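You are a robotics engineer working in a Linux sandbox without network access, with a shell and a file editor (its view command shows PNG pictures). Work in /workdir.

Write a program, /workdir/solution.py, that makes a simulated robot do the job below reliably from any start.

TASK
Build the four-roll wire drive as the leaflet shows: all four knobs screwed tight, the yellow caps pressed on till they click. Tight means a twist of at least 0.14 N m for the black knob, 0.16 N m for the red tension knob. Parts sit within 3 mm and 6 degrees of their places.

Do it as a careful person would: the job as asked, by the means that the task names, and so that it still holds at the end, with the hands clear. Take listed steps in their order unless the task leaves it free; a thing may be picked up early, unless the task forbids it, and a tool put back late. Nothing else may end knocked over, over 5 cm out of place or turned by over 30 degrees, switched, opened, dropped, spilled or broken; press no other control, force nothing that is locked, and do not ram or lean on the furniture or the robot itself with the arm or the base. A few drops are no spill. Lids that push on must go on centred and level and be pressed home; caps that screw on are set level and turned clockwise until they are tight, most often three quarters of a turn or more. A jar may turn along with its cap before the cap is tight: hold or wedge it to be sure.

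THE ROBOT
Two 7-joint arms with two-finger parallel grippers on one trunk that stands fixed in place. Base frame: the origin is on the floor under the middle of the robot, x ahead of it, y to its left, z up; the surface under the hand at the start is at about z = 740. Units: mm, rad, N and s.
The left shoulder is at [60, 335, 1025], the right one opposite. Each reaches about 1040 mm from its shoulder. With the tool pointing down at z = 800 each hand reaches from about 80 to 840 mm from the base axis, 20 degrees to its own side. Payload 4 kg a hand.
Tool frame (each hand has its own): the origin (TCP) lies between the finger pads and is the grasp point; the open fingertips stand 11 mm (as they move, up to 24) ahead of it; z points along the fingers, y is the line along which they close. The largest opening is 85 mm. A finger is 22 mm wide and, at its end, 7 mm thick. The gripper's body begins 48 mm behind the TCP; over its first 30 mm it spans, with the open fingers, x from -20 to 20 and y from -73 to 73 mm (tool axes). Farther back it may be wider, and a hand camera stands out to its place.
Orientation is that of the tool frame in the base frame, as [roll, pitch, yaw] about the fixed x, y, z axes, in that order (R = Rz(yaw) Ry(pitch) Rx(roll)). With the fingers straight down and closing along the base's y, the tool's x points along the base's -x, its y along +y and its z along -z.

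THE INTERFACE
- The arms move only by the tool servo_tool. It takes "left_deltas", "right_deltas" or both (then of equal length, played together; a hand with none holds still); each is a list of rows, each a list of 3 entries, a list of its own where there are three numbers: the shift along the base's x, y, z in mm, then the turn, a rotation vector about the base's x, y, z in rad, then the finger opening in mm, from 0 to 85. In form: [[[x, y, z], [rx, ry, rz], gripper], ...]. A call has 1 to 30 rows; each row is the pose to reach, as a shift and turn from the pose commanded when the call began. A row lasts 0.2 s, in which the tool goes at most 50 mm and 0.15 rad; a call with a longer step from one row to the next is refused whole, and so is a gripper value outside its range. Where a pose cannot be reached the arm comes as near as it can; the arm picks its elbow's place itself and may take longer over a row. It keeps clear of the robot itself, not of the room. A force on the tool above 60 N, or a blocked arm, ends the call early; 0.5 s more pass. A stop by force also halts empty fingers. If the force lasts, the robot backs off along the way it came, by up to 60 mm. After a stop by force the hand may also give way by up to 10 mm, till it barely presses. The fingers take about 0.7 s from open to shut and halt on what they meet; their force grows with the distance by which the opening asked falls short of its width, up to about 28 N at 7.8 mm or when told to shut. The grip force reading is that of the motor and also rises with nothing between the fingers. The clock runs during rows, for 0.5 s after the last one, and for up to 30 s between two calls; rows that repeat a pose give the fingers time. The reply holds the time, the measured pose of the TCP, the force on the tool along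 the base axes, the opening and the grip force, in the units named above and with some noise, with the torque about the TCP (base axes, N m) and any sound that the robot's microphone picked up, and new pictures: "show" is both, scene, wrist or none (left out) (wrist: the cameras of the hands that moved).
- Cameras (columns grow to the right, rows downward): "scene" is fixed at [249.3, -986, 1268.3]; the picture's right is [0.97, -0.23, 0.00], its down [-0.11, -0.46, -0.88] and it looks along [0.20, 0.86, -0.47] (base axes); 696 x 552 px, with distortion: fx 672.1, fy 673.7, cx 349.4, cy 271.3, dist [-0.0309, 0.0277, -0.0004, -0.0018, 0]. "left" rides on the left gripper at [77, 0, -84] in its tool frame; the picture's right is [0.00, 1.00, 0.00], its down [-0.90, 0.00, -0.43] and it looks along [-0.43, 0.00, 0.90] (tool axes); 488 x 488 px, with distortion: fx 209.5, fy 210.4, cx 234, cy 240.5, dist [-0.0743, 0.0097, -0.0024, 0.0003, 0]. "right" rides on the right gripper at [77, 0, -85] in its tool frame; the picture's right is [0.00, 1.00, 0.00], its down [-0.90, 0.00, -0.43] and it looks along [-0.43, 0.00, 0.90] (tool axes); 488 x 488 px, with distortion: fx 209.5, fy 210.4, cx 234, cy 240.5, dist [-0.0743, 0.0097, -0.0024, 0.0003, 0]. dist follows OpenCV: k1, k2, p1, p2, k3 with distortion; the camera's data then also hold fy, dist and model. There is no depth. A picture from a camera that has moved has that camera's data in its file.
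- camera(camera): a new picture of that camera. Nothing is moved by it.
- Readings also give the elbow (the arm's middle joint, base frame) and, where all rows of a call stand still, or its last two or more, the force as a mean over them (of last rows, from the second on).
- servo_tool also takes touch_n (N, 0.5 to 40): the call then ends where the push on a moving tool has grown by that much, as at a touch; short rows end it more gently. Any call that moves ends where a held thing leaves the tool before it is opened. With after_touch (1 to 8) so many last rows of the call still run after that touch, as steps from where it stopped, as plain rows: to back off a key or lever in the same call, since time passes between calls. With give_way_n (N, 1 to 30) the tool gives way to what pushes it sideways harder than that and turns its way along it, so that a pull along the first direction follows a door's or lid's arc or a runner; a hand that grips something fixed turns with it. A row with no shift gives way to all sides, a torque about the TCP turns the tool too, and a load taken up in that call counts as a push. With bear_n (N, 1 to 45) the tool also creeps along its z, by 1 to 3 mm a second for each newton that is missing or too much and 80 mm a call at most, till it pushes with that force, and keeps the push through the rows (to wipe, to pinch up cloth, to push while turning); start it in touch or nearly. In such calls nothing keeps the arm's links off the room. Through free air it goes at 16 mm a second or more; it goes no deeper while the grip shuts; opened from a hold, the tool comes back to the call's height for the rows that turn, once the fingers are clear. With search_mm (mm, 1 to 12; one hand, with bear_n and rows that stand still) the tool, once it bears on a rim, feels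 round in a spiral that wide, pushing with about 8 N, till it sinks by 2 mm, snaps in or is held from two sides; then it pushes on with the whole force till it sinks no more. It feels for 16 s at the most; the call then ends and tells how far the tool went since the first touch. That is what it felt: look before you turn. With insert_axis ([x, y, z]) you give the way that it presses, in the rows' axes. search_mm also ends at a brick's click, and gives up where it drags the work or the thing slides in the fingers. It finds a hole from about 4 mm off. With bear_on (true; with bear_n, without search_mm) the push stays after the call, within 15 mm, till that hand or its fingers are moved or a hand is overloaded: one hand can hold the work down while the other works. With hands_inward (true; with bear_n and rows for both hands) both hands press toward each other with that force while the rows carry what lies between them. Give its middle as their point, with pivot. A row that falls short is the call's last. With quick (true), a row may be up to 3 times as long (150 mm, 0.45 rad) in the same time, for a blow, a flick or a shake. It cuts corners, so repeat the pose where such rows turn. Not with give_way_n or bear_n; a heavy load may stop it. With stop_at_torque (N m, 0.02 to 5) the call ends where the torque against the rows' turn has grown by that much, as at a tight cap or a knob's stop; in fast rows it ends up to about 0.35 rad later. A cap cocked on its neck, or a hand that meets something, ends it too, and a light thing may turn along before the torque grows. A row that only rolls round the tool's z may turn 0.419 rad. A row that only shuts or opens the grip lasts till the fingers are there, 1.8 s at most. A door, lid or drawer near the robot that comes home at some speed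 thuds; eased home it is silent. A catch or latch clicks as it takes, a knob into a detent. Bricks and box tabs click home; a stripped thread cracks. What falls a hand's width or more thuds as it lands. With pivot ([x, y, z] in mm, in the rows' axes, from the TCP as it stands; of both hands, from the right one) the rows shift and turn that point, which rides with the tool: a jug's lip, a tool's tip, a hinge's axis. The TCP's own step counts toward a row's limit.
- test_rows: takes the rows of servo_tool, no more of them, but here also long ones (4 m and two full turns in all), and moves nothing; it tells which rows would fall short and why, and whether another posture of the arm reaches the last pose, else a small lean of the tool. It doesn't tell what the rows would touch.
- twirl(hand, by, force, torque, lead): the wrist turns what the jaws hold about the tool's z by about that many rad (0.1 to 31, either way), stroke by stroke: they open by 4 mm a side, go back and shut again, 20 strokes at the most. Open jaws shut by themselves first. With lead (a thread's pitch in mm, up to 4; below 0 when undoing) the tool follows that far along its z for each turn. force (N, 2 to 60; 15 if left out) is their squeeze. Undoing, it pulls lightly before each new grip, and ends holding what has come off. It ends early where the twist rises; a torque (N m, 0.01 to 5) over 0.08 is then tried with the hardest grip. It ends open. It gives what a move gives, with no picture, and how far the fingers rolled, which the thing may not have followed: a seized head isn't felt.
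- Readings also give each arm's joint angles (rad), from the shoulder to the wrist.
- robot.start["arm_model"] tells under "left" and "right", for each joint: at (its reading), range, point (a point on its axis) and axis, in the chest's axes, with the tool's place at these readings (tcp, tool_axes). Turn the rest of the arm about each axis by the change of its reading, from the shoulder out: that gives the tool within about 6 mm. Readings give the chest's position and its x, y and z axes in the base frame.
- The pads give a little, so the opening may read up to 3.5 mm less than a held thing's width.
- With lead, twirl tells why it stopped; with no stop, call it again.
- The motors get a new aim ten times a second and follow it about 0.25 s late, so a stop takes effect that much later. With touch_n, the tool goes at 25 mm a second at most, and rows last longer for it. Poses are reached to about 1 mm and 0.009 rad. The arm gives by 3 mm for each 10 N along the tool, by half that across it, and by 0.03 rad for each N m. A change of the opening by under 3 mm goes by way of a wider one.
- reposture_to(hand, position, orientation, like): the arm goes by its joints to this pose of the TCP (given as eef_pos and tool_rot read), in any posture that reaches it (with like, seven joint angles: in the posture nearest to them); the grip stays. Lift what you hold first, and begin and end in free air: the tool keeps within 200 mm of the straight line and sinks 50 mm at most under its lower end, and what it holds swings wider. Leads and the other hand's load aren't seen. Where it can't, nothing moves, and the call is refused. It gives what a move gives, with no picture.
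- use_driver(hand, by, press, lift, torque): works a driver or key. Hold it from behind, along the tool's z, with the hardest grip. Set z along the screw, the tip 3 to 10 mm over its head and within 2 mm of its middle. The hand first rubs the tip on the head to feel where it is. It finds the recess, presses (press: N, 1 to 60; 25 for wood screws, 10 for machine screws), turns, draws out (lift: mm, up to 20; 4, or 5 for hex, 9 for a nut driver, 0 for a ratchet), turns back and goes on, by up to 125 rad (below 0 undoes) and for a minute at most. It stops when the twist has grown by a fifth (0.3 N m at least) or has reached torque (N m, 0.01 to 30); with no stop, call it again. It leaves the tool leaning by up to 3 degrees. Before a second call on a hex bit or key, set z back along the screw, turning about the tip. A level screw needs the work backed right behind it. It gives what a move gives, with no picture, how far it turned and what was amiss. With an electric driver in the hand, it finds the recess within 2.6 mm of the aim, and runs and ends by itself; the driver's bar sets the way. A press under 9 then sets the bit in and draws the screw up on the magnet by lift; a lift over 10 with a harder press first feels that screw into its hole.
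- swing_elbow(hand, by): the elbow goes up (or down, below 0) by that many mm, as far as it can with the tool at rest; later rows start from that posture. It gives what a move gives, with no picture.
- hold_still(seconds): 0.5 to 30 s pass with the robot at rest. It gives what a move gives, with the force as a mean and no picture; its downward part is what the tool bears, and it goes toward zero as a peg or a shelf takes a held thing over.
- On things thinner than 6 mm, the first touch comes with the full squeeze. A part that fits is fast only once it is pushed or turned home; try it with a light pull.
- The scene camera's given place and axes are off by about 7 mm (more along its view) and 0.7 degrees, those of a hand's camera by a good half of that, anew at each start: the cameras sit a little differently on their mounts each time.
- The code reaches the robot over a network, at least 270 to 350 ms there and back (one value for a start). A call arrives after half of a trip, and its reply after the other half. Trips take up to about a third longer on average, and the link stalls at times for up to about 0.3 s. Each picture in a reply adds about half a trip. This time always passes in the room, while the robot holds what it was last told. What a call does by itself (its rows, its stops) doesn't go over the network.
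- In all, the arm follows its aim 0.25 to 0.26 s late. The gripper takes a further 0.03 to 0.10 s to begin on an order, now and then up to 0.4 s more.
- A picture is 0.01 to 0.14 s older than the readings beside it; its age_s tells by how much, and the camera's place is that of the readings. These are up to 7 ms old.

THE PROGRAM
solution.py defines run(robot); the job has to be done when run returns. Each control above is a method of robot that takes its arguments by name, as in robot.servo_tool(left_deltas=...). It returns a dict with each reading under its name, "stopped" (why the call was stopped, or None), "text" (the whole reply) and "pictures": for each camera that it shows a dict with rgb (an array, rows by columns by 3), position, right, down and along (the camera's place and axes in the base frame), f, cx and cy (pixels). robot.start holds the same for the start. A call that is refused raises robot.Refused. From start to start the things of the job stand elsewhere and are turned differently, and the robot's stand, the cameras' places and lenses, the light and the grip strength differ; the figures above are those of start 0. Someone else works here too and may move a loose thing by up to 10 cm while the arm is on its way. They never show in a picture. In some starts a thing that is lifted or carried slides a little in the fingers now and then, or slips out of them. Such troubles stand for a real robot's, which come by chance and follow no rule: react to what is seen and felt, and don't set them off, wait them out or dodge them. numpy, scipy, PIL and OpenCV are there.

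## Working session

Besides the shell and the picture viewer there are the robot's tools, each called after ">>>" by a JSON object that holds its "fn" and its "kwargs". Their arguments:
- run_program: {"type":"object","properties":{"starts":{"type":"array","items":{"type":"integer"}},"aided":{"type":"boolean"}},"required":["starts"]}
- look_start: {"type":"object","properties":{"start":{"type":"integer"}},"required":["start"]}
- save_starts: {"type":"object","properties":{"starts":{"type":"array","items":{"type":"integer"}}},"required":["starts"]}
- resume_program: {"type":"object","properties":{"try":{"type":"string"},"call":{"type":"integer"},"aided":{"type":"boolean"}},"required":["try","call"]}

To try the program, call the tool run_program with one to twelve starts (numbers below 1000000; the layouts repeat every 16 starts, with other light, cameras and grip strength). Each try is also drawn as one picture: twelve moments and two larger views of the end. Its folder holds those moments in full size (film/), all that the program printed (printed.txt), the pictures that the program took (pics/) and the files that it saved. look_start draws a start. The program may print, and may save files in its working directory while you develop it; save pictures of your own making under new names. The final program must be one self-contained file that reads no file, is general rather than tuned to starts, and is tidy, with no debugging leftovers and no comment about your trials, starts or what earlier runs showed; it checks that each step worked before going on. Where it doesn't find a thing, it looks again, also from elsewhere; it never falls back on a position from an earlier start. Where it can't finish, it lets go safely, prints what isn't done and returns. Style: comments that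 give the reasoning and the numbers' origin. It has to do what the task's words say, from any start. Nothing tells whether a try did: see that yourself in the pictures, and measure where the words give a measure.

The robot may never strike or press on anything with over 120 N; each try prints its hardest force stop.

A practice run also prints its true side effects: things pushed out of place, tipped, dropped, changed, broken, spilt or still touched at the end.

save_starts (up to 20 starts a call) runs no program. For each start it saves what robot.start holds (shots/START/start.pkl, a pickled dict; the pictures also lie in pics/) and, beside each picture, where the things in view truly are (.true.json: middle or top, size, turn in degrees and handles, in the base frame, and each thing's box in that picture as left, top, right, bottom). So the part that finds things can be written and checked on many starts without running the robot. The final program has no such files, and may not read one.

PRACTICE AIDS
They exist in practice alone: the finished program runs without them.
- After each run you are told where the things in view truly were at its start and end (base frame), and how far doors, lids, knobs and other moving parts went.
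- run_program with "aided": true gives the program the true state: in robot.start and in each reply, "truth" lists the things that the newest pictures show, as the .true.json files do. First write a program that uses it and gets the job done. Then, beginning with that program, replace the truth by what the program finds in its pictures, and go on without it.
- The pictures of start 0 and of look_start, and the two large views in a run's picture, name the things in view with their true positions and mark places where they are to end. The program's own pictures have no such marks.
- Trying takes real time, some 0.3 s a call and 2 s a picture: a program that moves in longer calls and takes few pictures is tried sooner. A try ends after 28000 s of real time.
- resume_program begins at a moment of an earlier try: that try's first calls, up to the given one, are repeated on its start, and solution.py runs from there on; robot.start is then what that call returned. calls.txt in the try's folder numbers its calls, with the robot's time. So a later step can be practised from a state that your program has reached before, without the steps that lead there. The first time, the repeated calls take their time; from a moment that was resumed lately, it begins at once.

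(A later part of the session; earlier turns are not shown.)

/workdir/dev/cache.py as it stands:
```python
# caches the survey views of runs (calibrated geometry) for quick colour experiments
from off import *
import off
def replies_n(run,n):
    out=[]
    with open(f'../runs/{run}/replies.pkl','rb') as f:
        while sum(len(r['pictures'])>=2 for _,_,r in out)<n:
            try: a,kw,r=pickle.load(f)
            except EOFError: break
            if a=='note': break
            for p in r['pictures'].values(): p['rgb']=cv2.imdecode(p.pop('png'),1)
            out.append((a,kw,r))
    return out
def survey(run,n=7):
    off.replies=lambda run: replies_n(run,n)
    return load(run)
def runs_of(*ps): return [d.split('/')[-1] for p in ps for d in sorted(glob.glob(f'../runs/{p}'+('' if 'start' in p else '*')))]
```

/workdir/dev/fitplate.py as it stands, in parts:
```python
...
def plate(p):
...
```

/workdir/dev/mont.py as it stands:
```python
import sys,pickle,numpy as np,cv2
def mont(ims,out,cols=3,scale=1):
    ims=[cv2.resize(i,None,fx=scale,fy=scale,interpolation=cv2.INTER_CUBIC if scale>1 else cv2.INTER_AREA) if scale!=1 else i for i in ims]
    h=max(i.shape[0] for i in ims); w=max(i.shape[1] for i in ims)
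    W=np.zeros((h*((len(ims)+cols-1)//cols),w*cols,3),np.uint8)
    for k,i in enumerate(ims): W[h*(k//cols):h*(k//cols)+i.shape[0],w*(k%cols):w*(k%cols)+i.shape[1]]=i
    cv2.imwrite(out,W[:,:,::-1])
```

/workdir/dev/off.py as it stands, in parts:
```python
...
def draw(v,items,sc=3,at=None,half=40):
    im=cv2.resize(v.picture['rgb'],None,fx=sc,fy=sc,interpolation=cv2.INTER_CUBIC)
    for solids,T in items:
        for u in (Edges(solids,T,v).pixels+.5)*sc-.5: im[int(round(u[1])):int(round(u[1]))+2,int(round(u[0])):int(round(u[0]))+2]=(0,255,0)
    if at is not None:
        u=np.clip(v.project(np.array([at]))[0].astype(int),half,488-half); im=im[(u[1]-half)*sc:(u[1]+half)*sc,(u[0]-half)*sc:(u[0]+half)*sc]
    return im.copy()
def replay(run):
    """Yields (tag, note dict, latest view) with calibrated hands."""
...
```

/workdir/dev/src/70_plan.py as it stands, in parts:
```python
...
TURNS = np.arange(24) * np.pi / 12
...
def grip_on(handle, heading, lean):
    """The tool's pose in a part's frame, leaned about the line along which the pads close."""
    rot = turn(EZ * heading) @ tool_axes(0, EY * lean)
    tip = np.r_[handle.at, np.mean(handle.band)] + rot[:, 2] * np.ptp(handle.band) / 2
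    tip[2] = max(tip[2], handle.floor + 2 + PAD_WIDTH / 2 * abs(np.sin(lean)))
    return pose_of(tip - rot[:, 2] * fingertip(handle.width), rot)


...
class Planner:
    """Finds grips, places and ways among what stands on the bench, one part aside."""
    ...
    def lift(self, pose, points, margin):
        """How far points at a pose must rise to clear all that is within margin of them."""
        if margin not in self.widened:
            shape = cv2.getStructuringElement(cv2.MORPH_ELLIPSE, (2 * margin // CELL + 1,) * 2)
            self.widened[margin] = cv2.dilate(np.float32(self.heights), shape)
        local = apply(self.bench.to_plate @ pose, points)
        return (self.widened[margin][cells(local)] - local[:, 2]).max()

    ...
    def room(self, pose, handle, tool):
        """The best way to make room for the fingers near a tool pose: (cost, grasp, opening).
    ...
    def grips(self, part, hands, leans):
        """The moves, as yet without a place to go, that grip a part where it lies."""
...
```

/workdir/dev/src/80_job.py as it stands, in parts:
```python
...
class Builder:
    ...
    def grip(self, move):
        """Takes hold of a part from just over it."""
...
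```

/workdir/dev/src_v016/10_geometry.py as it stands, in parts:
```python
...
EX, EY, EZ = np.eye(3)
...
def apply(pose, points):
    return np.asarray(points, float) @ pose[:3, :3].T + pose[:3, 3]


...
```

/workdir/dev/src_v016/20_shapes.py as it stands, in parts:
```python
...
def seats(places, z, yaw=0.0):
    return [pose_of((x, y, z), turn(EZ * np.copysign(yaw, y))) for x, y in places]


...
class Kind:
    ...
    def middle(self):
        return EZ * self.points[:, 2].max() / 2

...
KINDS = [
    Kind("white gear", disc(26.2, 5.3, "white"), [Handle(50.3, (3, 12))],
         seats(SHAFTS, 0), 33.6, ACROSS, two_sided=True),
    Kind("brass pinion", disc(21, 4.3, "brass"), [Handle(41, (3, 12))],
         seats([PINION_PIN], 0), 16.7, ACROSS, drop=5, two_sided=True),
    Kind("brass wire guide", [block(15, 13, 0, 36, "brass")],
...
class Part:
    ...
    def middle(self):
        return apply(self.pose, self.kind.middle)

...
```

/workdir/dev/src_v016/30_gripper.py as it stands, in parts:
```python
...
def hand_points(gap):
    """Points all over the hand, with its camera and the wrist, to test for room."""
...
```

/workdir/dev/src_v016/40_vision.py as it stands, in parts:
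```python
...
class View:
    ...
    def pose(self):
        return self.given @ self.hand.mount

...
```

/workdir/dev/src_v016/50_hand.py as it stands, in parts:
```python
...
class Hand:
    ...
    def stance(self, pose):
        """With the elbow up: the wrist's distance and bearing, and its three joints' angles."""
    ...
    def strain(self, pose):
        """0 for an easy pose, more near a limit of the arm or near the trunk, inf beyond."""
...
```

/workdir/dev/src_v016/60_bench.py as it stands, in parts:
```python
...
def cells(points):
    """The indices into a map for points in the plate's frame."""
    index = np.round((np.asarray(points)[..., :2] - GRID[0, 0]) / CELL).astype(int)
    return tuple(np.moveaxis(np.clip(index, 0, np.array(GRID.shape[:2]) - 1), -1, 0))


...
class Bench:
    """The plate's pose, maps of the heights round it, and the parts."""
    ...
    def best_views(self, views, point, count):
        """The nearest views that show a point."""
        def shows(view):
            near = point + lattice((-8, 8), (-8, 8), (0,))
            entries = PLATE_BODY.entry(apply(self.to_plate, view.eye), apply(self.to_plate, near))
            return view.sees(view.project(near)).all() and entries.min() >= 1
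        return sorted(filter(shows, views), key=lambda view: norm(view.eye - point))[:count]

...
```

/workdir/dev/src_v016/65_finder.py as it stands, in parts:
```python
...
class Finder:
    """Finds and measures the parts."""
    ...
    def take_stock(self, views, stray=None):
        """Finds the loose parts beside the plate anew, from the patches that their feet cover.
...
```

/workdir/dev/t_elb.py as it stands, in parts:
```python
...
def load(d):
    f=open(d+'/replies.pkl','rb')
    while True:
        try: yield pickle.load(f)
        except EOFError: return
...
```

View /workdir/runs/022_start3004/film.png

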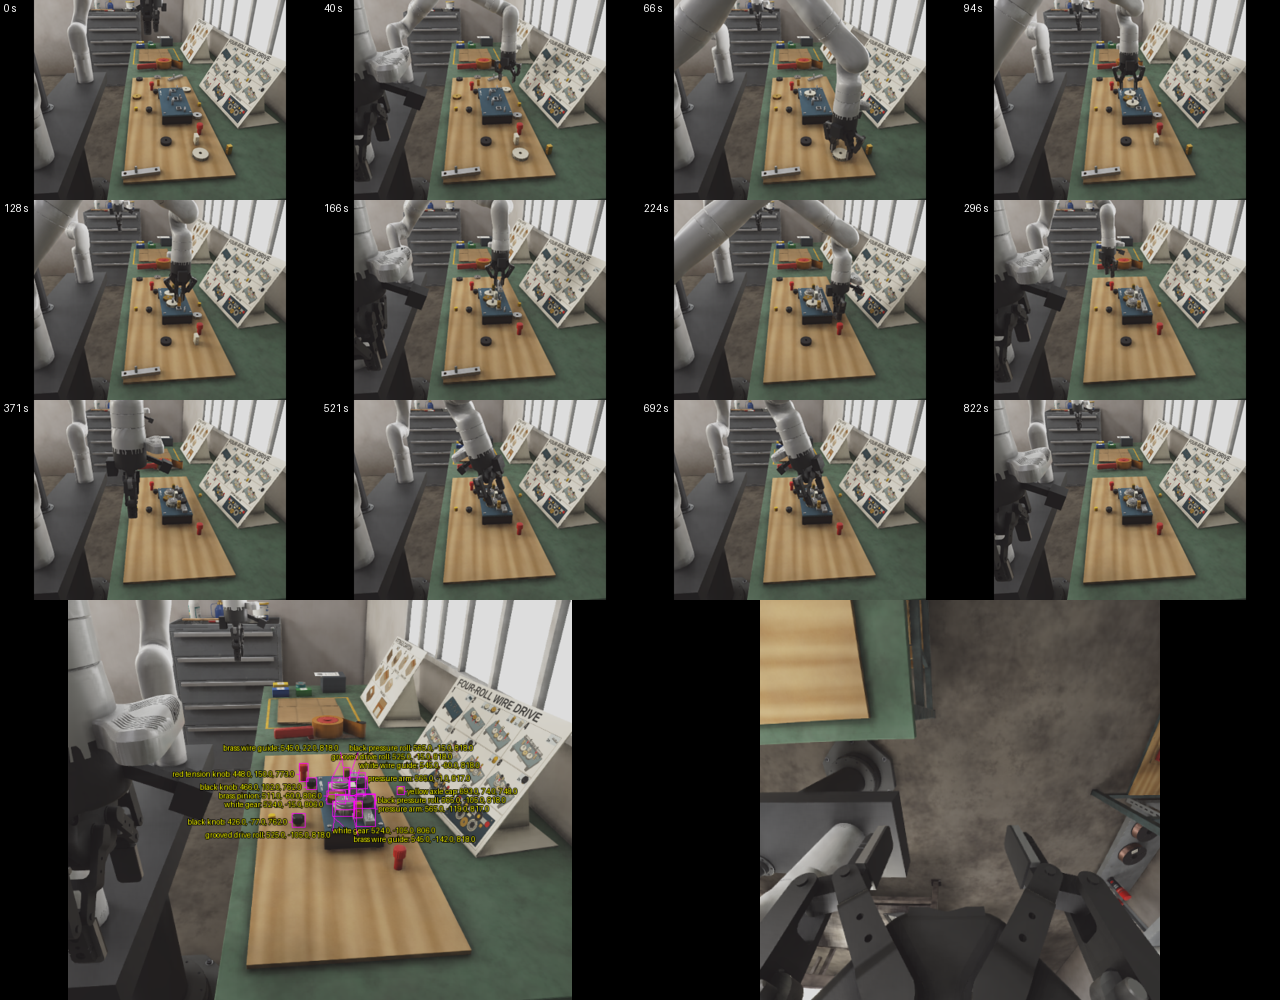

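```bash
cd /workdir/dev; cat off.py; grep -n "" ../runs/022_start3004/log.txt | sed -n '/yellow axle cap/,$p' | head -50 | cut -c1-220; ls ../runs/022_start3004 ../runs/022_start3004/pics | tail -30
```

```text
import glob,pickle,sys,time,types,os
os.chdir('/workdir/dev')
exec(compile(''.join(open(f).read() for f in sorted(glob.glob('src/*.py'))),'SOL','exec'))
open('SOL','w').write(''.join(open(f).read() for f in sorted(glob.glob('src/*.py'))))
from mont import mont
np.set_printoptions(suppress=True,precision=2,linewidth=200)
def replies(run):
    out=[]
    with open(f'../runs/{run}/replies.pkl','rb') as f:
        while True:
            try: n,kw,r=pickle.load(f)
            except (EOFError,pickle.UnpicklingError): return out
            for p in r['pictures'].values(): p['rgb']=cv2.imdecode(p.pop('png'),1)
            out.append((n,kw,r))
def load(run):
    R=replies(run); robot=types.SimpleNamespace(start=R[0][2])
    hands=[Hand(robot,n) for n in ('left','right')]; views=[h.view for h in hands]; truth={}
    for v in views: v.call=0
    for i,(n,kw,r) in enumerate(R):
        for t in r.get('truth',[]): truth[(t['name'],tuple(t['centre']))]=t
        for h in hands:
            if i and h.name in r['pictures']:
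                h.take(r,h.aim); h.view.call=i; h.view.truth=r.get('truth'); views.append(h.view)
    return hands,views,list(truth.values())
def draw(v,items,sc=3,at=None,half=40):
    im=cv2.resize(v.picture['rgb'],None,fx=sc,fy=sc,interpolation=cv2.INTER_CUBIC)
    for solids,T in items:
        for u in (Edges(solids,T,v).pixels+.5)*sc-.5: im[int(round(u[1])):int(round(u[1]))+2,int(round(u[0])):int(round(u[0]))+2]=(0,255,0)
    if at is not None:
        u=np.clip(v.project(np.array([at]))[0].astype(int),half,488-half); im=im[(u[1]-half)*sc:(u[1]+half)*sc,(u[0]-half)*sc:(u[0]+half)*sc]
    return im.copy()
def replay(run):
    """Yields (tag, note dict, latest view) with calibrated hands."""
    R=replies(run); robot=types.SimpleNamespace(start=R[0][2]); hands=[Hand(robot,n) for n in ('left','right')]; views=[]; out=[]; n=0
    for name,kw,r in R[1:]:
        if name=='note':
            if kw=='bench':
                for h,c in zip(hands,r['cams']): h.mount=c[0]; learn_colours(h,r['plate'],[v for v in views if v.hand is h])
            out.append((kw,r,list(views))); continue
        n+=1
        new=[]
        for h in hands:
            if h.name in r['pictures']:
                h.take(r,h.aim); h.view.call=n; h.view.truth=r.get('truth'); new.append(h.view)
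        views+=sorted(new,key=lambda v:-v.eye[2] if len(out) else 0)
    return hands,out
203:===== yellow axle cap [565.8 -15.  824. ]
204:plan right 38 True part [660.4 -37.1 757.8] 0.0 to [566. -15. 854.] [672.03   0.46  -0.     1.18  -0.72] [612.92   0.56  -0.     1.11  -0.56]
205:  101 334.9s/950 R 8 {'show': 'wrist'} [660.3, -36.5, 829.5] F [0.16, 0.06, 0.34] Tz -0.01 g 27.7 0.1 j [0.0, 0.8, -0.0, 1.3, -0.7]  
206:seen [660.6 -37.4 757.8] 0.0 score 0.89 0.76 
207:  102 338.5s/955 R 7 {'touch_n': 12} [660.1, -36.4, 779.5] F [-0.2, 0.0, -0.7] Tz -0.03 g 27.7 0.1 j [0.0, 0.8, -0.0, 1.2, -0.7]  
208:  103 340.0s/958 R 1  [660.2, -36.4, 779.7] F [0.14, 0.19, 0.16] Tz 0.01 g 15.5 40.7 j [0.0, 0.8, -0.0, 1.2, -0.7]  
209:  104 342.2s/968 R 9 {'show': 'wrist'} [583.5, -17.7, 874.7] F [-0.3, 0.4, 0.0] Tz 0.0 g 0.0 33.1 j [-0.0, 1.1, 0.0, 1.2, -0.6] ['stopped in row 8 (right hand): the held thing left the tool; the commanded pose is now
210:SETBACK stopped in row 8 (right hand): the held thing left the tool
211:===== yellow axle cap [565.8 -15.  824. ]
212:  105 344.6s/973 R 6 {'show': 'wrist'} [585.0, -18.3, 913.7] F [-0.7, 1.2, 0.3] Tz -0.03 g 8.1 0.0 j [-0.0, 1.0, 0.0, 1.3, -0.6]  
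213:  106 351.5s/986 L 26 {'show': 'wrist'} [503.6, 170.8, 942.9] F [0.1, -0.02, -0.1] Tz 0.06 g 85.4 0.1 j [-0.2, 1.9, 0.4, 0.6, 1.9]  
214:  106 351.5s/986 R 26 {'show': 'wrist'} [507.4, -289.8, 942.7] F [-0.17, 0.19, 0.11] Tz -0.01 g 85.3 0.0 j [-0.7, 2.0, 0.5, 0.6, 2.0]  
215:  107 356.1s/1003 L 17 {'show': 'wrist'} [534.1, 98.1, 879.0] F [0.29, -0.09, 0.12] Tz 0.02 g 85.4 0.1 j [-0.4, 1.7, -0.4, 0.8, 1.6]  
216:  107 356.1s/1003 R 17 {'show': 'wrist'} [535.4, -217.4, 878.7] F [-0.26, 0.08, 0.04] Tz 0.0 g 85.3 0.0 j [-0.7, 1.7, -0.1, 0.8, 1.6]  
217:  108 361.3s/1015 L 20 {'show': 'wrist'} [380.0, 128.2, 976.0] F [0.02, -0.08, 0.19] Tz 0.02 g 85.4 0.1 j [0.2, 1.8, -0.0, 1.1, -0.5]  
218:  108 361.3s/1015 R 20 {'show': 'wrist'} [380.9, -172.2, 975.6] F [-0.13, -0.25, -0.2] Tz 0.03 g 85.3 0.0 j [-0.2, 1.9, 0.0, 1.1, -0.5]  
219:  109 364.6s/1024 L 10 {'show': 'wrist'} [621.8, 129.5, 975.1] F [0.36, -0.14, 0.26] Tz 0.0 g 85.4 0.1 j [0.2, 1.0, -0.1, 1.4, -0.2]  
220:  109 364.6s/1024 R 10 {'show': 'wrist'} [621.4, -173.6, 974.7] F [0.2, -0.17, 0.05] Tz 0.0 g 85.3 0.0 j [-0.1, 1.1, 0.1, 1.4, -0.3]  
221:  110 367.8s/1035 L 10 {'show': 'wrist'} [620.5, 360.5, 976.8] F [-0.06, 0.05, 0.03] Tz 0.01 g 85.4 0.0 j [0.2, 1.2, -0.1, 1.3, 0.2]  
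222:  110 367.8s/1035 R 10 {'show': 'wrist'} [621.5, -403.9, 976.0] F [-0.3, 0.14, 0.23] Tz 0.02 g 85.3 0.0 j [-0.1, 1.1, 0.1, 1.3, 0.1]  
223:  111 371.1s/1043 L 10 {'show': 'wrist'} [377.5, 357.1, 975.6] F [-0.32, 0.0, 0.09] Tz -0.02 g 85.4 0.0 j [0.2, 2.0, -0.0, 1.0, 0.1]  
224:  111 371.1s/1043 R 10 {'show': 'wrist'} [380.1, -401.2, 974.9] F [-0.55, -0.03, 0.35] Tz -0.02 g 85.3 0.0 j [-0.1, 2.0, 0.0, 1.0, 0.2]  
225:stock 18 []
226:SETBACK there is no room for the fingers round it
227:===== yellow axle cap [565.8 -15.  824. ]
228:  112 393.6s/1091 L 26 {'show': 'wrist'} [506.5, 170.0, 942.8] F [0.24, 0.15, -0.4] Tz 0.01 g 85.4 0.1 j [-0.2, 1.9, 0.4, 0.6, 1.9]  
229:  112 393.6s/1091 R 26 {'show': 'wrist'} [506.7, -287.7, 942.5] F [-0.02, -0.08, 0.18] Tz -0.03 g 85.3 0.0 j [-0.6, 2.0, 0.4, 0.6, 2.1]  
230:  113 398.3s/1103 L 17 {'show': 'wrist'} [536.0, 95.7, 878.1] F [0.07, 0.07, 0.17] Tz -0.01 g 85.4 0.0 j [-0.4, 1.7, -0.4, 0.8, 1.6]  
231:  113 398.3s/1103 R 17 {'show': 'wrist'} [535.5, -215.6, 877.2] F [0.16, 0.04, 0.04] Tz -0.02 g 85.3 0.0 j [-0.6, 1.7, -0.2, 0.8, 1.7]  
232:  114 403.5s/1118 L 20 {'show': 'wrist'} [337.4, 112.3, 975.4] F [0.12, -0.06, -0.03] Tz 0.03 g 85.4 0.0 j [0.1, 1.9, -0.0, 1.1, -0.6]  
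233:  114 403.5s/1118 R 20 {'show': 'wrist'} [335.9, -184.6, 975.9] F [0.11, 0.07, -0.01] Tz -0.04 g 85.3 0.1 j [-0.2, 2.0, 0.0, 1.0, -0.5]  
234:  115 406.7s/1128 L 10 {'show': 'wrist'} [576.8, 113.6, 975.4] F [0.37, -0.14, -0.28] Tz -0.01 g 85.4 0.1 j [0.2, 1.2, -0.1, 1.3, -0.3]  
235:  115 406.7s/1128 R 10 {'show': 'wrist'} [577.3, -185.9, 973.2] F [0.28, 0.16, 0.77] Tz 0.01 g 85.3 0.1 j [-0.1, 1.3, 0.1, 1.3, -0.3]  
236:  116 410.0s/1137 L 10 {'show': 'wrist'} [575.2, 343.0, 975.4] F [-0.01, 0.3, -0.08] Tz 0.01 g 85.4 0.0 j [0.2, 1.4, -0.1, 1.2, 0.1]  
237:  116 410.0s/1137 R 10 {'show': 'wrist'} [575.7, -415.3, 976.5] F [0.38, -0.34, 0.09] Tz -0.02 g 85.3 0.0 j [-0.1, 1.3, 0.1, 1.3, 0.1]  
238:  117 413.2s/1143 L 10 {'show': 'wrist'} [335.8, 340.3, 974.7] F [-0.07, -0.02, -0.31] Tz 0.0 g 85.4 0.0 j [0.2, 2.1, -0.0, 1.0, 0.1]  
239:  117 413.2s/1143 R 10 {'show': 'wrist'} [334.6, -416.0, 978.1] F [-0.01, -0.15, 0.59] Tz 0.0 g 85.3 0.1 j [-0.1, 2.1, 0.0, 1.0, 0.3]  
240:stock 18 []
241:SETBACK there is no room for the fingers round it
242:===== yellow axle cap [565.8 -15.  824. ]
243:  118 435.8s/1173 L 26 {'show': 'wrist'} [506.9, 171.5, 942.2] F [-0.13, -0.32, -0.2] Tz 0.0 g 85.4 0.1 j [-0.2, 1.9, 0.4, 0.6, 1.9]  
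244:  118 435.8s/1173 R 26 {'show': 'wrist'} [506.0, -288.2, 943.7] F [-0.1, -0.24, -0.05] Tz -0.02 g 85.3 0.0 j [-0.5, 2.0, 0.3, 0.6, 2.2]  
245:  119 440.5s/1178 L 17 {'show': 'wrist'} [535.0, 98.3, 878.5] F [0.14, -0.01, -0.09] Tz 0.01 g 85.4 0.0 j [-0.3, 1.7, -0.4, 0.8, 1.7]  
246:  119 440.5s/1178 R 17 {'show': 'wrist'} [535.9, -215.8, 878.8] F [0.02, 0.05, -0.1] Tz -0.03 g 85.3 0.2 j [-0.5, 1.7, -0.3, 0.8, 1.8]  
247:  120 445.7s/1187 L 20 {'show': 'wrist'} [335.8, 67.1, 975.2] F [0.22, 0.12, -0.19] Tz -0.02 g 85.4 0.1 j [0.2, 1.8, -0.1, 1.1, -0.7]  
248:  120 445.7s/1187 R 20 {'show': 'wrist'} [336.0, -231.6, 975.9] F [-0.42, -0.22, 0.1] Tz 0.01 g 85.3 0.0 j [-0.1, 2.0, 0.0, 1.0, -0.4]  
249:  121 448.9s/1193 L 10 {'show': 'wrist'} [574.5, 66.8, 974.8] F [0.56, 0.15, 0.07] Tz 0.01 g 85.4 0.1 j [0.3, 1.1, -0.2, 1.4, -0.4]  
250:  121 448.9s/1193 R 10 {'show': 'wrist'} [576.3, -232.7, 975.7] F [-0.09, 0.09, -0.13] Tz 0.01 g 85.3 0.2 j [-0.0, 1.3, 0.0, 1.3, -0.2]  
251:  122 452.2s/1198 L 10 {'show': 'wrist'} [575.2, 299.0, 974.7] F [-0.03, 0.24, -0.05] Tz -0.02 g 85.4 0.1 j [0.3, 1.4, -0.1, 1.2, 0.1]  
252:  122 452.2s/1198 R 10 {'show': 'wrist'} [575.6, -462.3, 974.5] F [0.01, -0.18, -0.21] Tz -0.03 g 85.3 0.1 j [-0.0, 1.3, 0.0, 1.3, 0.2]  
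206_right.json
206_right.png
207_left.json
207_left.png
207_right.json
207_right.png
208_left.json
208_left.png
208_right.json
208_right.png
210_left.json
210_left.png
210_right.json
210_right.png
211_left.json
211_left.png
211_right.json
211_right.png
212_left.json
212_left.png
212_right.json
212_right.png
213_left.json
213_left.png
213_right.json
213_right.png
214_left.json
214_left.png
214_right.json
214_right.png
```

```bash
cd /workdir/dev; cat t_stray.py | head -40; cat > t_leaf.py <<'E'
from off import *
hands,notes=replay('022_start3004')
b=[n for n in notes if n[0]=='bench'][0]
bench=Bench(b[1]['plate'],b[2]); finder=Finder(bench)
print('plate',bench.plate[:3,3],'foot',bench.foot,'corners',bench.corners)
bench.fitted=[Part(KINDS[n[1]['kind']],n[1]['pose']) for n in notes if n[0]=='placed']
s=[n for n in notes if n[0]=='search'][0]
views=s[2][-s[1]['count']:]
finder.take_stock(views)
for p in bench.loose: print(p.kind.name,p.middle,p.pose[:3,2],apply(bench.to_plate,p.middle))
cap=max([p for p in bench.loose if p.kind.clicks],key=lambda p:p.middle[1])
vs=bench.best_views(views,cap.middle,4)
mont([draw(v,[(cap.kind.solids,cap.pose)],sc=5,at=cap.middle,half=50) for v in vs],'/tmp/m.png') if False else None
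ims=[draw(v,[(cap.kind.solids,cap.pose)],sc=4,at=cap.middle,half=60) for v in vs]
cv2.imwrite('/tmp/m.png',np.vstack([np.hstack(ims[:2]),np.hstack(ims[2:4])])[...,::-1])
pickle.dump((bench.plate,bench.fixed,bench.ground,[(KINDS.index(p.kind),p.pose) for p in bench.fitted],[(KINDS.index(p.kind),p.pose) for p in bench.loose]),open('/tmp/leaf.pkl','wb'))
i,j=cells(apply(bench.to_plate,cap.middle)); print(bench.fixed[i-16:i+16,j])
E
python3 t_leaf.py
```

```text
from off import *
from cache import runs_of
def cases(run):
    hands,out=replay(run)
    tag,n,views=out[0]; B=Bench(n['plate'],views[2:])
    order=[(k,s) for k in KINDS for s in k.seats]; placed={}
    for tag,n,v in out:
        if tag=='placed':
            i=min((i for i,(k,s) in enumerate(order) if k is KINDS[n['kind']]),key=lambda i:apart(B.plate@order[i][1],n['pose'])[0]); placed[i]=Part(order[i][0],n['pose'])
        if tag=='search':
            kind=KINDS[n['kind']]; i0=[k for k,s in order].index(kind)
            B.fitted=[placed.get(i) or Part(order[i][0],B.plate@order[i][1]) for i in range(n.get('fitted',max(i0,max(placed,default=-1)+1)))]
            vs=v[-n['count']:]
            T={tuple(t['centre']):t for x in vs for t in x.truth or [] if t['name']==kind.name and t['centre'][2]>785 and all(p.kind is not kind or norm(p.middle-t['centre'])>4 for p in B.fitted)}
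            B.hands=hands
            yield B,kind,vs,next(iter(T.values()),None)
if __name__=='__main__':
  ims=[]; lim=int(os.environ.get('LIM',2))
  for run in runs_of(*sys.argv[1:]):
    cnt={}
    for B,kind,vs,t in cases(run):
        key=(kind,len(B.fitted)); cnt[key]=cnt.get(key,0)+1
        if cnt[key]>lim or os.environ.get('K','') not in kind.name: continue
        t0=time.time(); p=StraySearch(B,kind,vs).find()
        pk=np.array(np.unravel_index(DEV.votes.argmax(),DEV.votes.shape))*3+(-70,-135,3)
        ok=(p is None)==(t is None) and (p is None or norm(p.middle-t['centre'])<2.5)
        print('  ' if ok else '!!',run[9:],kind.name.split()[0],kind.name.split()[-1],'true',t and (apply(B.to_plate,t['centre']).round(),t['tilt']),'peak',pk,DEV.votes.max().round(2),p and ((p.middle-(t['centre'] if t else B.plate[:3,3])).round(1),round(np.degrees(tilt_of(p.pose)))),[(round(r.merit),'%.2f %.2f'%(r.colour,r.edges)) for r in DEV.rivals[:2]],round(time.time()-t0))
        if p and cnt[key]==1:
            seat=B.plate@[s for k in KINDS for s in k.seats][len(B.fitted)]; B.loose=[p]
            try: m=Planner(B,p).plan(p,seat,B.hands,[]); print('      plan',round(m.cost),m.direct,'seat',p.sits_on(seat))
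            except Setback as e: print('      PLAN',e,'seat',p.sits_on(seat))
        if cnt[key]==1 and (not ok or 'ALL' in os.environ):
            at=np.array(t['centre']) if t else apply(B.plate,pk)
            for v in DEV.blind[:4]:
                ims.append(draw(v,[(kind.solids,r.pose) for r in DEV.rivals[:1]],2,at,45))
            for v in DEV.blind[:4]:
                u=np.clip(v.project(np.array([at]))[0].astype(int),45,443); ims.append(cv2.resize(np.dstack([v.layers[SURFACES.index(kind.solids[0].colour)]*v.clear]*3)[u[1]-45:u[1]+45,u[0]-45:u[0]+45],None,fx=2,fy=2))
  if ims: mont(ims[:72],os.environ.get('OUT','../pics/a.png'),8)
plate [535.32 -59.96 799.98] foot (np.float64(-0.12962962962962962), np.float64(215.64814814814815), np.float64(-185.37490930089126), np.float64(242.04887107051184)) corners (array([-195., -391.]), array([137., 391.]))
red tension knob [ 608.43 -246.19  772.98] [-0.  0.  1.] [  73.1  -186.23  -27.  ]
red tension knob [448.61 150.58 772.98] [-0.  0.  1.] [-86.71 210.55 -27.  ]
black knob [426.73 -77.   761.98] [-0.  0.  1.] [-108.59  -17.03  -38.  ]
black knob [444.67 215.52 761.98] [-0.  0.  1.] [-90.65 275.48 -38.  ]
yellow axle cap [369.57 -55.91 757.78] [-0.  0.  1.] [-165.75    4.06  -42.2 ]
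yellow axle cap [660.34 -37.05 757.78] [-0.  0.  1.] [125.02  22.91 -42.2 ]
[-50. -50. -50. -50. -50. -50. -50. -50. -50. -50. -50. -50. -50. -50. -50. -50. -50. -50. -50. -50. -50. -50. -60. -60. -60. -60. -60. -60. -60. -60. -60. -60.]
```

View /tmp/m.png

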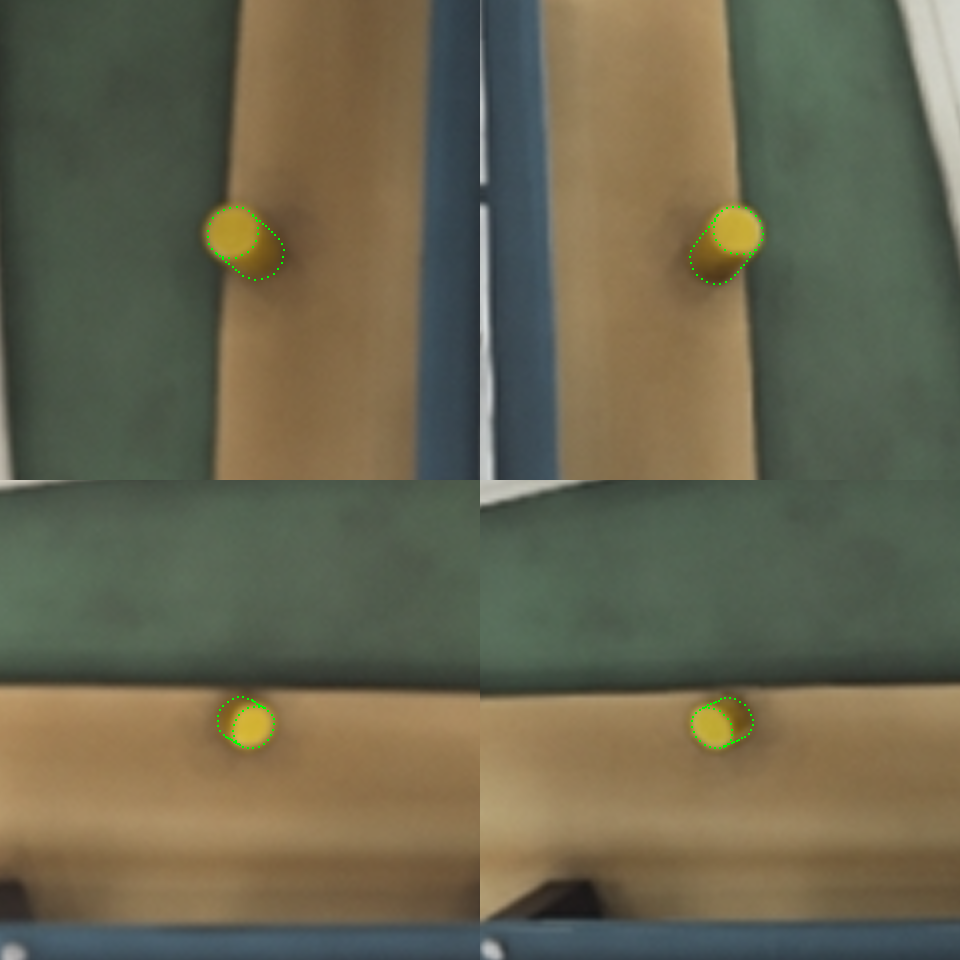

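```bash
cd /workdir/dev; sed -i "s/if n\[0\]=='search'\]\[0\]/if n[0]=='search'][1]/" t_leaf.py; python3 t_leaf.py
```

```text
plate [535.32 -59.96 799.98] foot (np.float64(-0.12962962962962962), np.float64(215.64814814814815), np.float64(-185.37490930089126), np.float64(242.04887107051184)) corners (array([-195., -391.]), array([137., 391.]))
red tension knob [448.6  150.54 772.98] [-0.  0.  1.] [-86.71 210.5  -27.  ]
red tension knob [ 608.57 -246.03  772.98] [-0.  0.  1.] [  73.24 -186.08  -27.  ]
black knob [426.78 -76.75 761.98] [-0.  0.  1.] [-108.54  -16.78  -38.  ]
black knob [466.93 102.22 761.98] [-0.  0.  1.] [-68.39 162.18 -38.  ]
yellow axle cap [369.58 -55.88 757.78] [-0.  0.  1.] [-165.74    4.09  -42.2 ]
yellow axle cap [693.53  74.34 747.88] [-0.38 -0.92  0.  ] [158.21 134.3  -52.1 ]
[-50. -50. -50. -50. -50. -50. -60. -60. -60. -60. -60. -60. -60. -60. -60. -60. -60. -60. -60. -60. -60. -60. -60. -60. -60. -60. -60. -60. -60. -60. -60. -60.]
```

View /tmp/m.png

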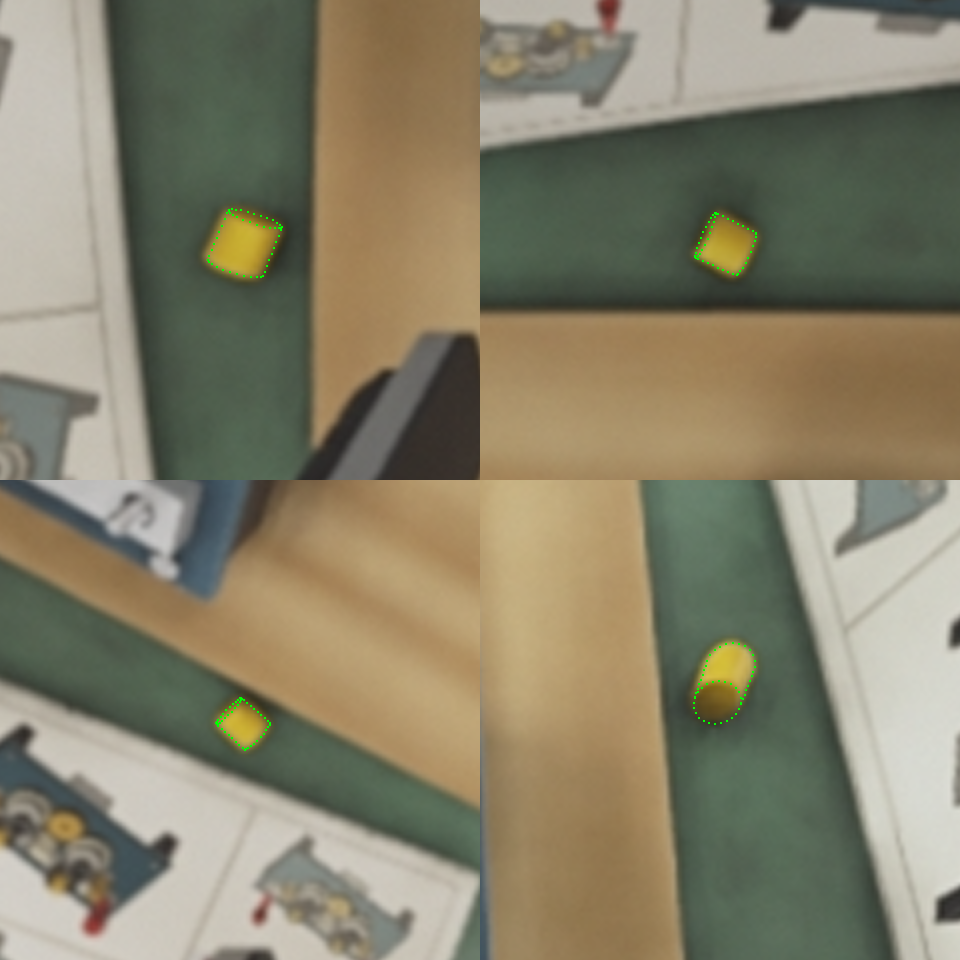

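```bash
cd /workdir/dev; cat >> t_leaf.py <<'E'
P=Planner(bench,cap); seat=bench.plate@cap.kind.seats[0]
g=P.grips(cap,hands,TURNS); print(len(g))
for m in g[:20]: print(m.hand.name,round(m.cost),m.grasp[:3,2],m.grasp[:3,0],m.load.grip[2,2].round(2),m.opening)
handle=cap.kind.handles[0]; pose=cap.pose
x,y,_=pose[:3,:3].T@EZ
for lean in TURNS:
  for heading in np.arctan2(y,x)+TURNS:
    tool=pose@grip_on(handle,heading,lean)
    if tool[2,2]>-0.45 or lean and abs(tool[2,1])>0.2: continue
    r=P.room(pose,handle,tool)
    print(round(np.degrees(lean)),'z',tool[:3,2],'x',tool[:3,0],'risk',r[0],[round(h.strain(r[1]),2) for h in hands],[round(P.lift(tool,np.vstack([hand_points(22),hand_points(16)]),2),1)], np.round(hands[0].stance(tool),2))
E
python3 t_leaf.py | tail -40
```

```text
plate [535.32 -59.96 799.98] foot (np.float64(-0.12962962962962962), np.float64(215.64814814814815), np.float64(-185.37490930089126), np.float64(242.04887107051184)) corners (array([-195., -391.]), array([137., 391.]))
red tension knob [448.6  150.54 772.98] [-0.  0.  1.] [-86.71 210.5  -27.  ]
red tension knob [ 608.57 -246.03  772.98] [-0.  0.  1.] [  73.24 -186.08  -27.  ]
black knob [426.78 -76.75 761.98] [-0.  0.  1.] [-108.54  -16.78  -38.  ]
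black knob [466.93 102.22 761.98] [-0.  0.  1.] [-68.39 162.18 -38.  ]
yellow axle cap [369.58 -55.88 757.78] [-0.  0.  1.] [-165.74    4.09  -42.2 ]
yellow axle cap [693.53  74.34 747.88] [-0.38 -0.92  0.  ] [158.21 134.3  -52.1 ]
[-50. -50. -50. -50. -50. -50. -60. -60. -60. -60. -60. -60. -60. -60. -60. -60. -60. -60. -60. -60. -60. -60. -60. -60. -60. -60. -60. -60. -60. -60. -60. -60.]
0
30 z [ 0.33  0.8  -0.5 ] x [0.19 0.46 0.87] risk inf [inf, inf] [np.float64(14.0)] [749.56  -0.79   0.97   1.83   1.91]
45 z [ 0.27  0.65 -0.71] x [0.27 0.65 0.71] risk inf [inf, np.float64(0.39)] [np.float64(13.3)] [724.38  -0.72   0.73   1.61   1.99]
60 z [ 0.19  0.46 -0.87] x [0.33 0.8  0.5 ] risk inf [np.float64(0.6), np.float64(0.0)] [np.float64(11.9)] [704.08  -0.63   0.52   1.4    1.94]
75 z [ 0.1   0.24 -0.97] x [0.37 0.89 0.26] risk inf [np.float64(0.27), np.float64(0.03)] [np.float64(9.8)] [690.7   -0.52   0.27   1.27   1.79]
90 z [-0. -0. -1.] x [ 0.38  0.92 -0.  ] risk inf [np.float64(0.15), inf] [np.float64(7.1)] [685.87  -0.39  -0.     1.22   1.57]
105 z [-0.1  -0.24 -0.97] x [ 0.37  0.89 -0.26] risk inf [np.float64(0.26), inf] [np.float64(31.4)] [690.39  -0.27  -0.27   1.27   1.36]
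120 z [-0.19 -0.46 -0.87] x [ 0.33  0.8  -0.5 ] risk inf [np.float64(0.59), inf] [np.float64(76.4)] [703.54  -0.15  -0.52   1.4    1.2 ]
135 z [-0.27 -0.65 -0.71] x [ 0.27  0.65 -0.71] risk inf [inf, inf] [np.float64(113.5)] [723.87  -0.06  -0.73   1.61   1.15]
150 z [-0.33 -0.8  -0.5 ] x [ 0.19  0.46 -0.87] risk inf [inf, inf] [np.float64(153.0)] [749.53   0.    -0.97   1.83   1.23]
210 z [-0.33 -0.8  -0.5 ] x [-0.19 -0.46  0.87] risk inf [inf, inf] [np.float64(86.7)] [749.53   0.    -0.97   1.83  -1.91]
225 z [-0.27 -0.65 -0.71] x [-0.27 -0.65  0.71] risk inf [inf, inf] [np.float64(43.1)] [723.87  -0.06  -0.73   1.61  -1.99]
240 z [-0.19 -0.46 -0.87] x [-0.33 -0.8   0.5 ] risk inf [np.float64(0.59), inf] [np.float64(6.6)] [703.54  -0.15  -0.52   1.4   -1.94]
255 z [-0.1  -0.24 -0.97] x [-0.37 -0.89  0.26] risk inf [np.float64(0.26), inf] [np.float64(6.7)] [690.39  -0.27  -0.27   1.27  -1.78]
270 z [-0. -0. -1.] x [-0.38 -0.92  0.  ] risk inf [np.float64(0.15), inf] [np.float64(7.1)] [685.87  -0.39  -0.     1.22  -1.57]
285 z [ 0.1   0.24 -0.97] x [-0.37 -0.89 -0.26] risk inf [np.float64(0.27), np.float64(0.03)] [np.float64(9.8)] [690.7   -0.52   0.27   1.27  -1.36]
300 z [ 0.19  0.46 -0.87] x [-0.33 -0.8  -0.5 ] risk inf [np.float64(0.6), np.float64(0.0)] [np.float64(11.9)] [704.08  -0.63   0.52   1.4   -1.2 ]
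315 z [ 0.27  0.65 -0.71] x [-0.27 -0.65 -0.71] risk inf [inf, np.float64(0.39)] [np.float64(19.5)] [724.38  -0.72   0.73   1.61  -1.16]
330 z [ 0.33  0.8  -0.5 ] x [-0.19 -0.46 -0.87] risk inf [inf, inf] [np.float64(65.0)] [749.56  -0.79   0.97   1.83  -1.23]
```

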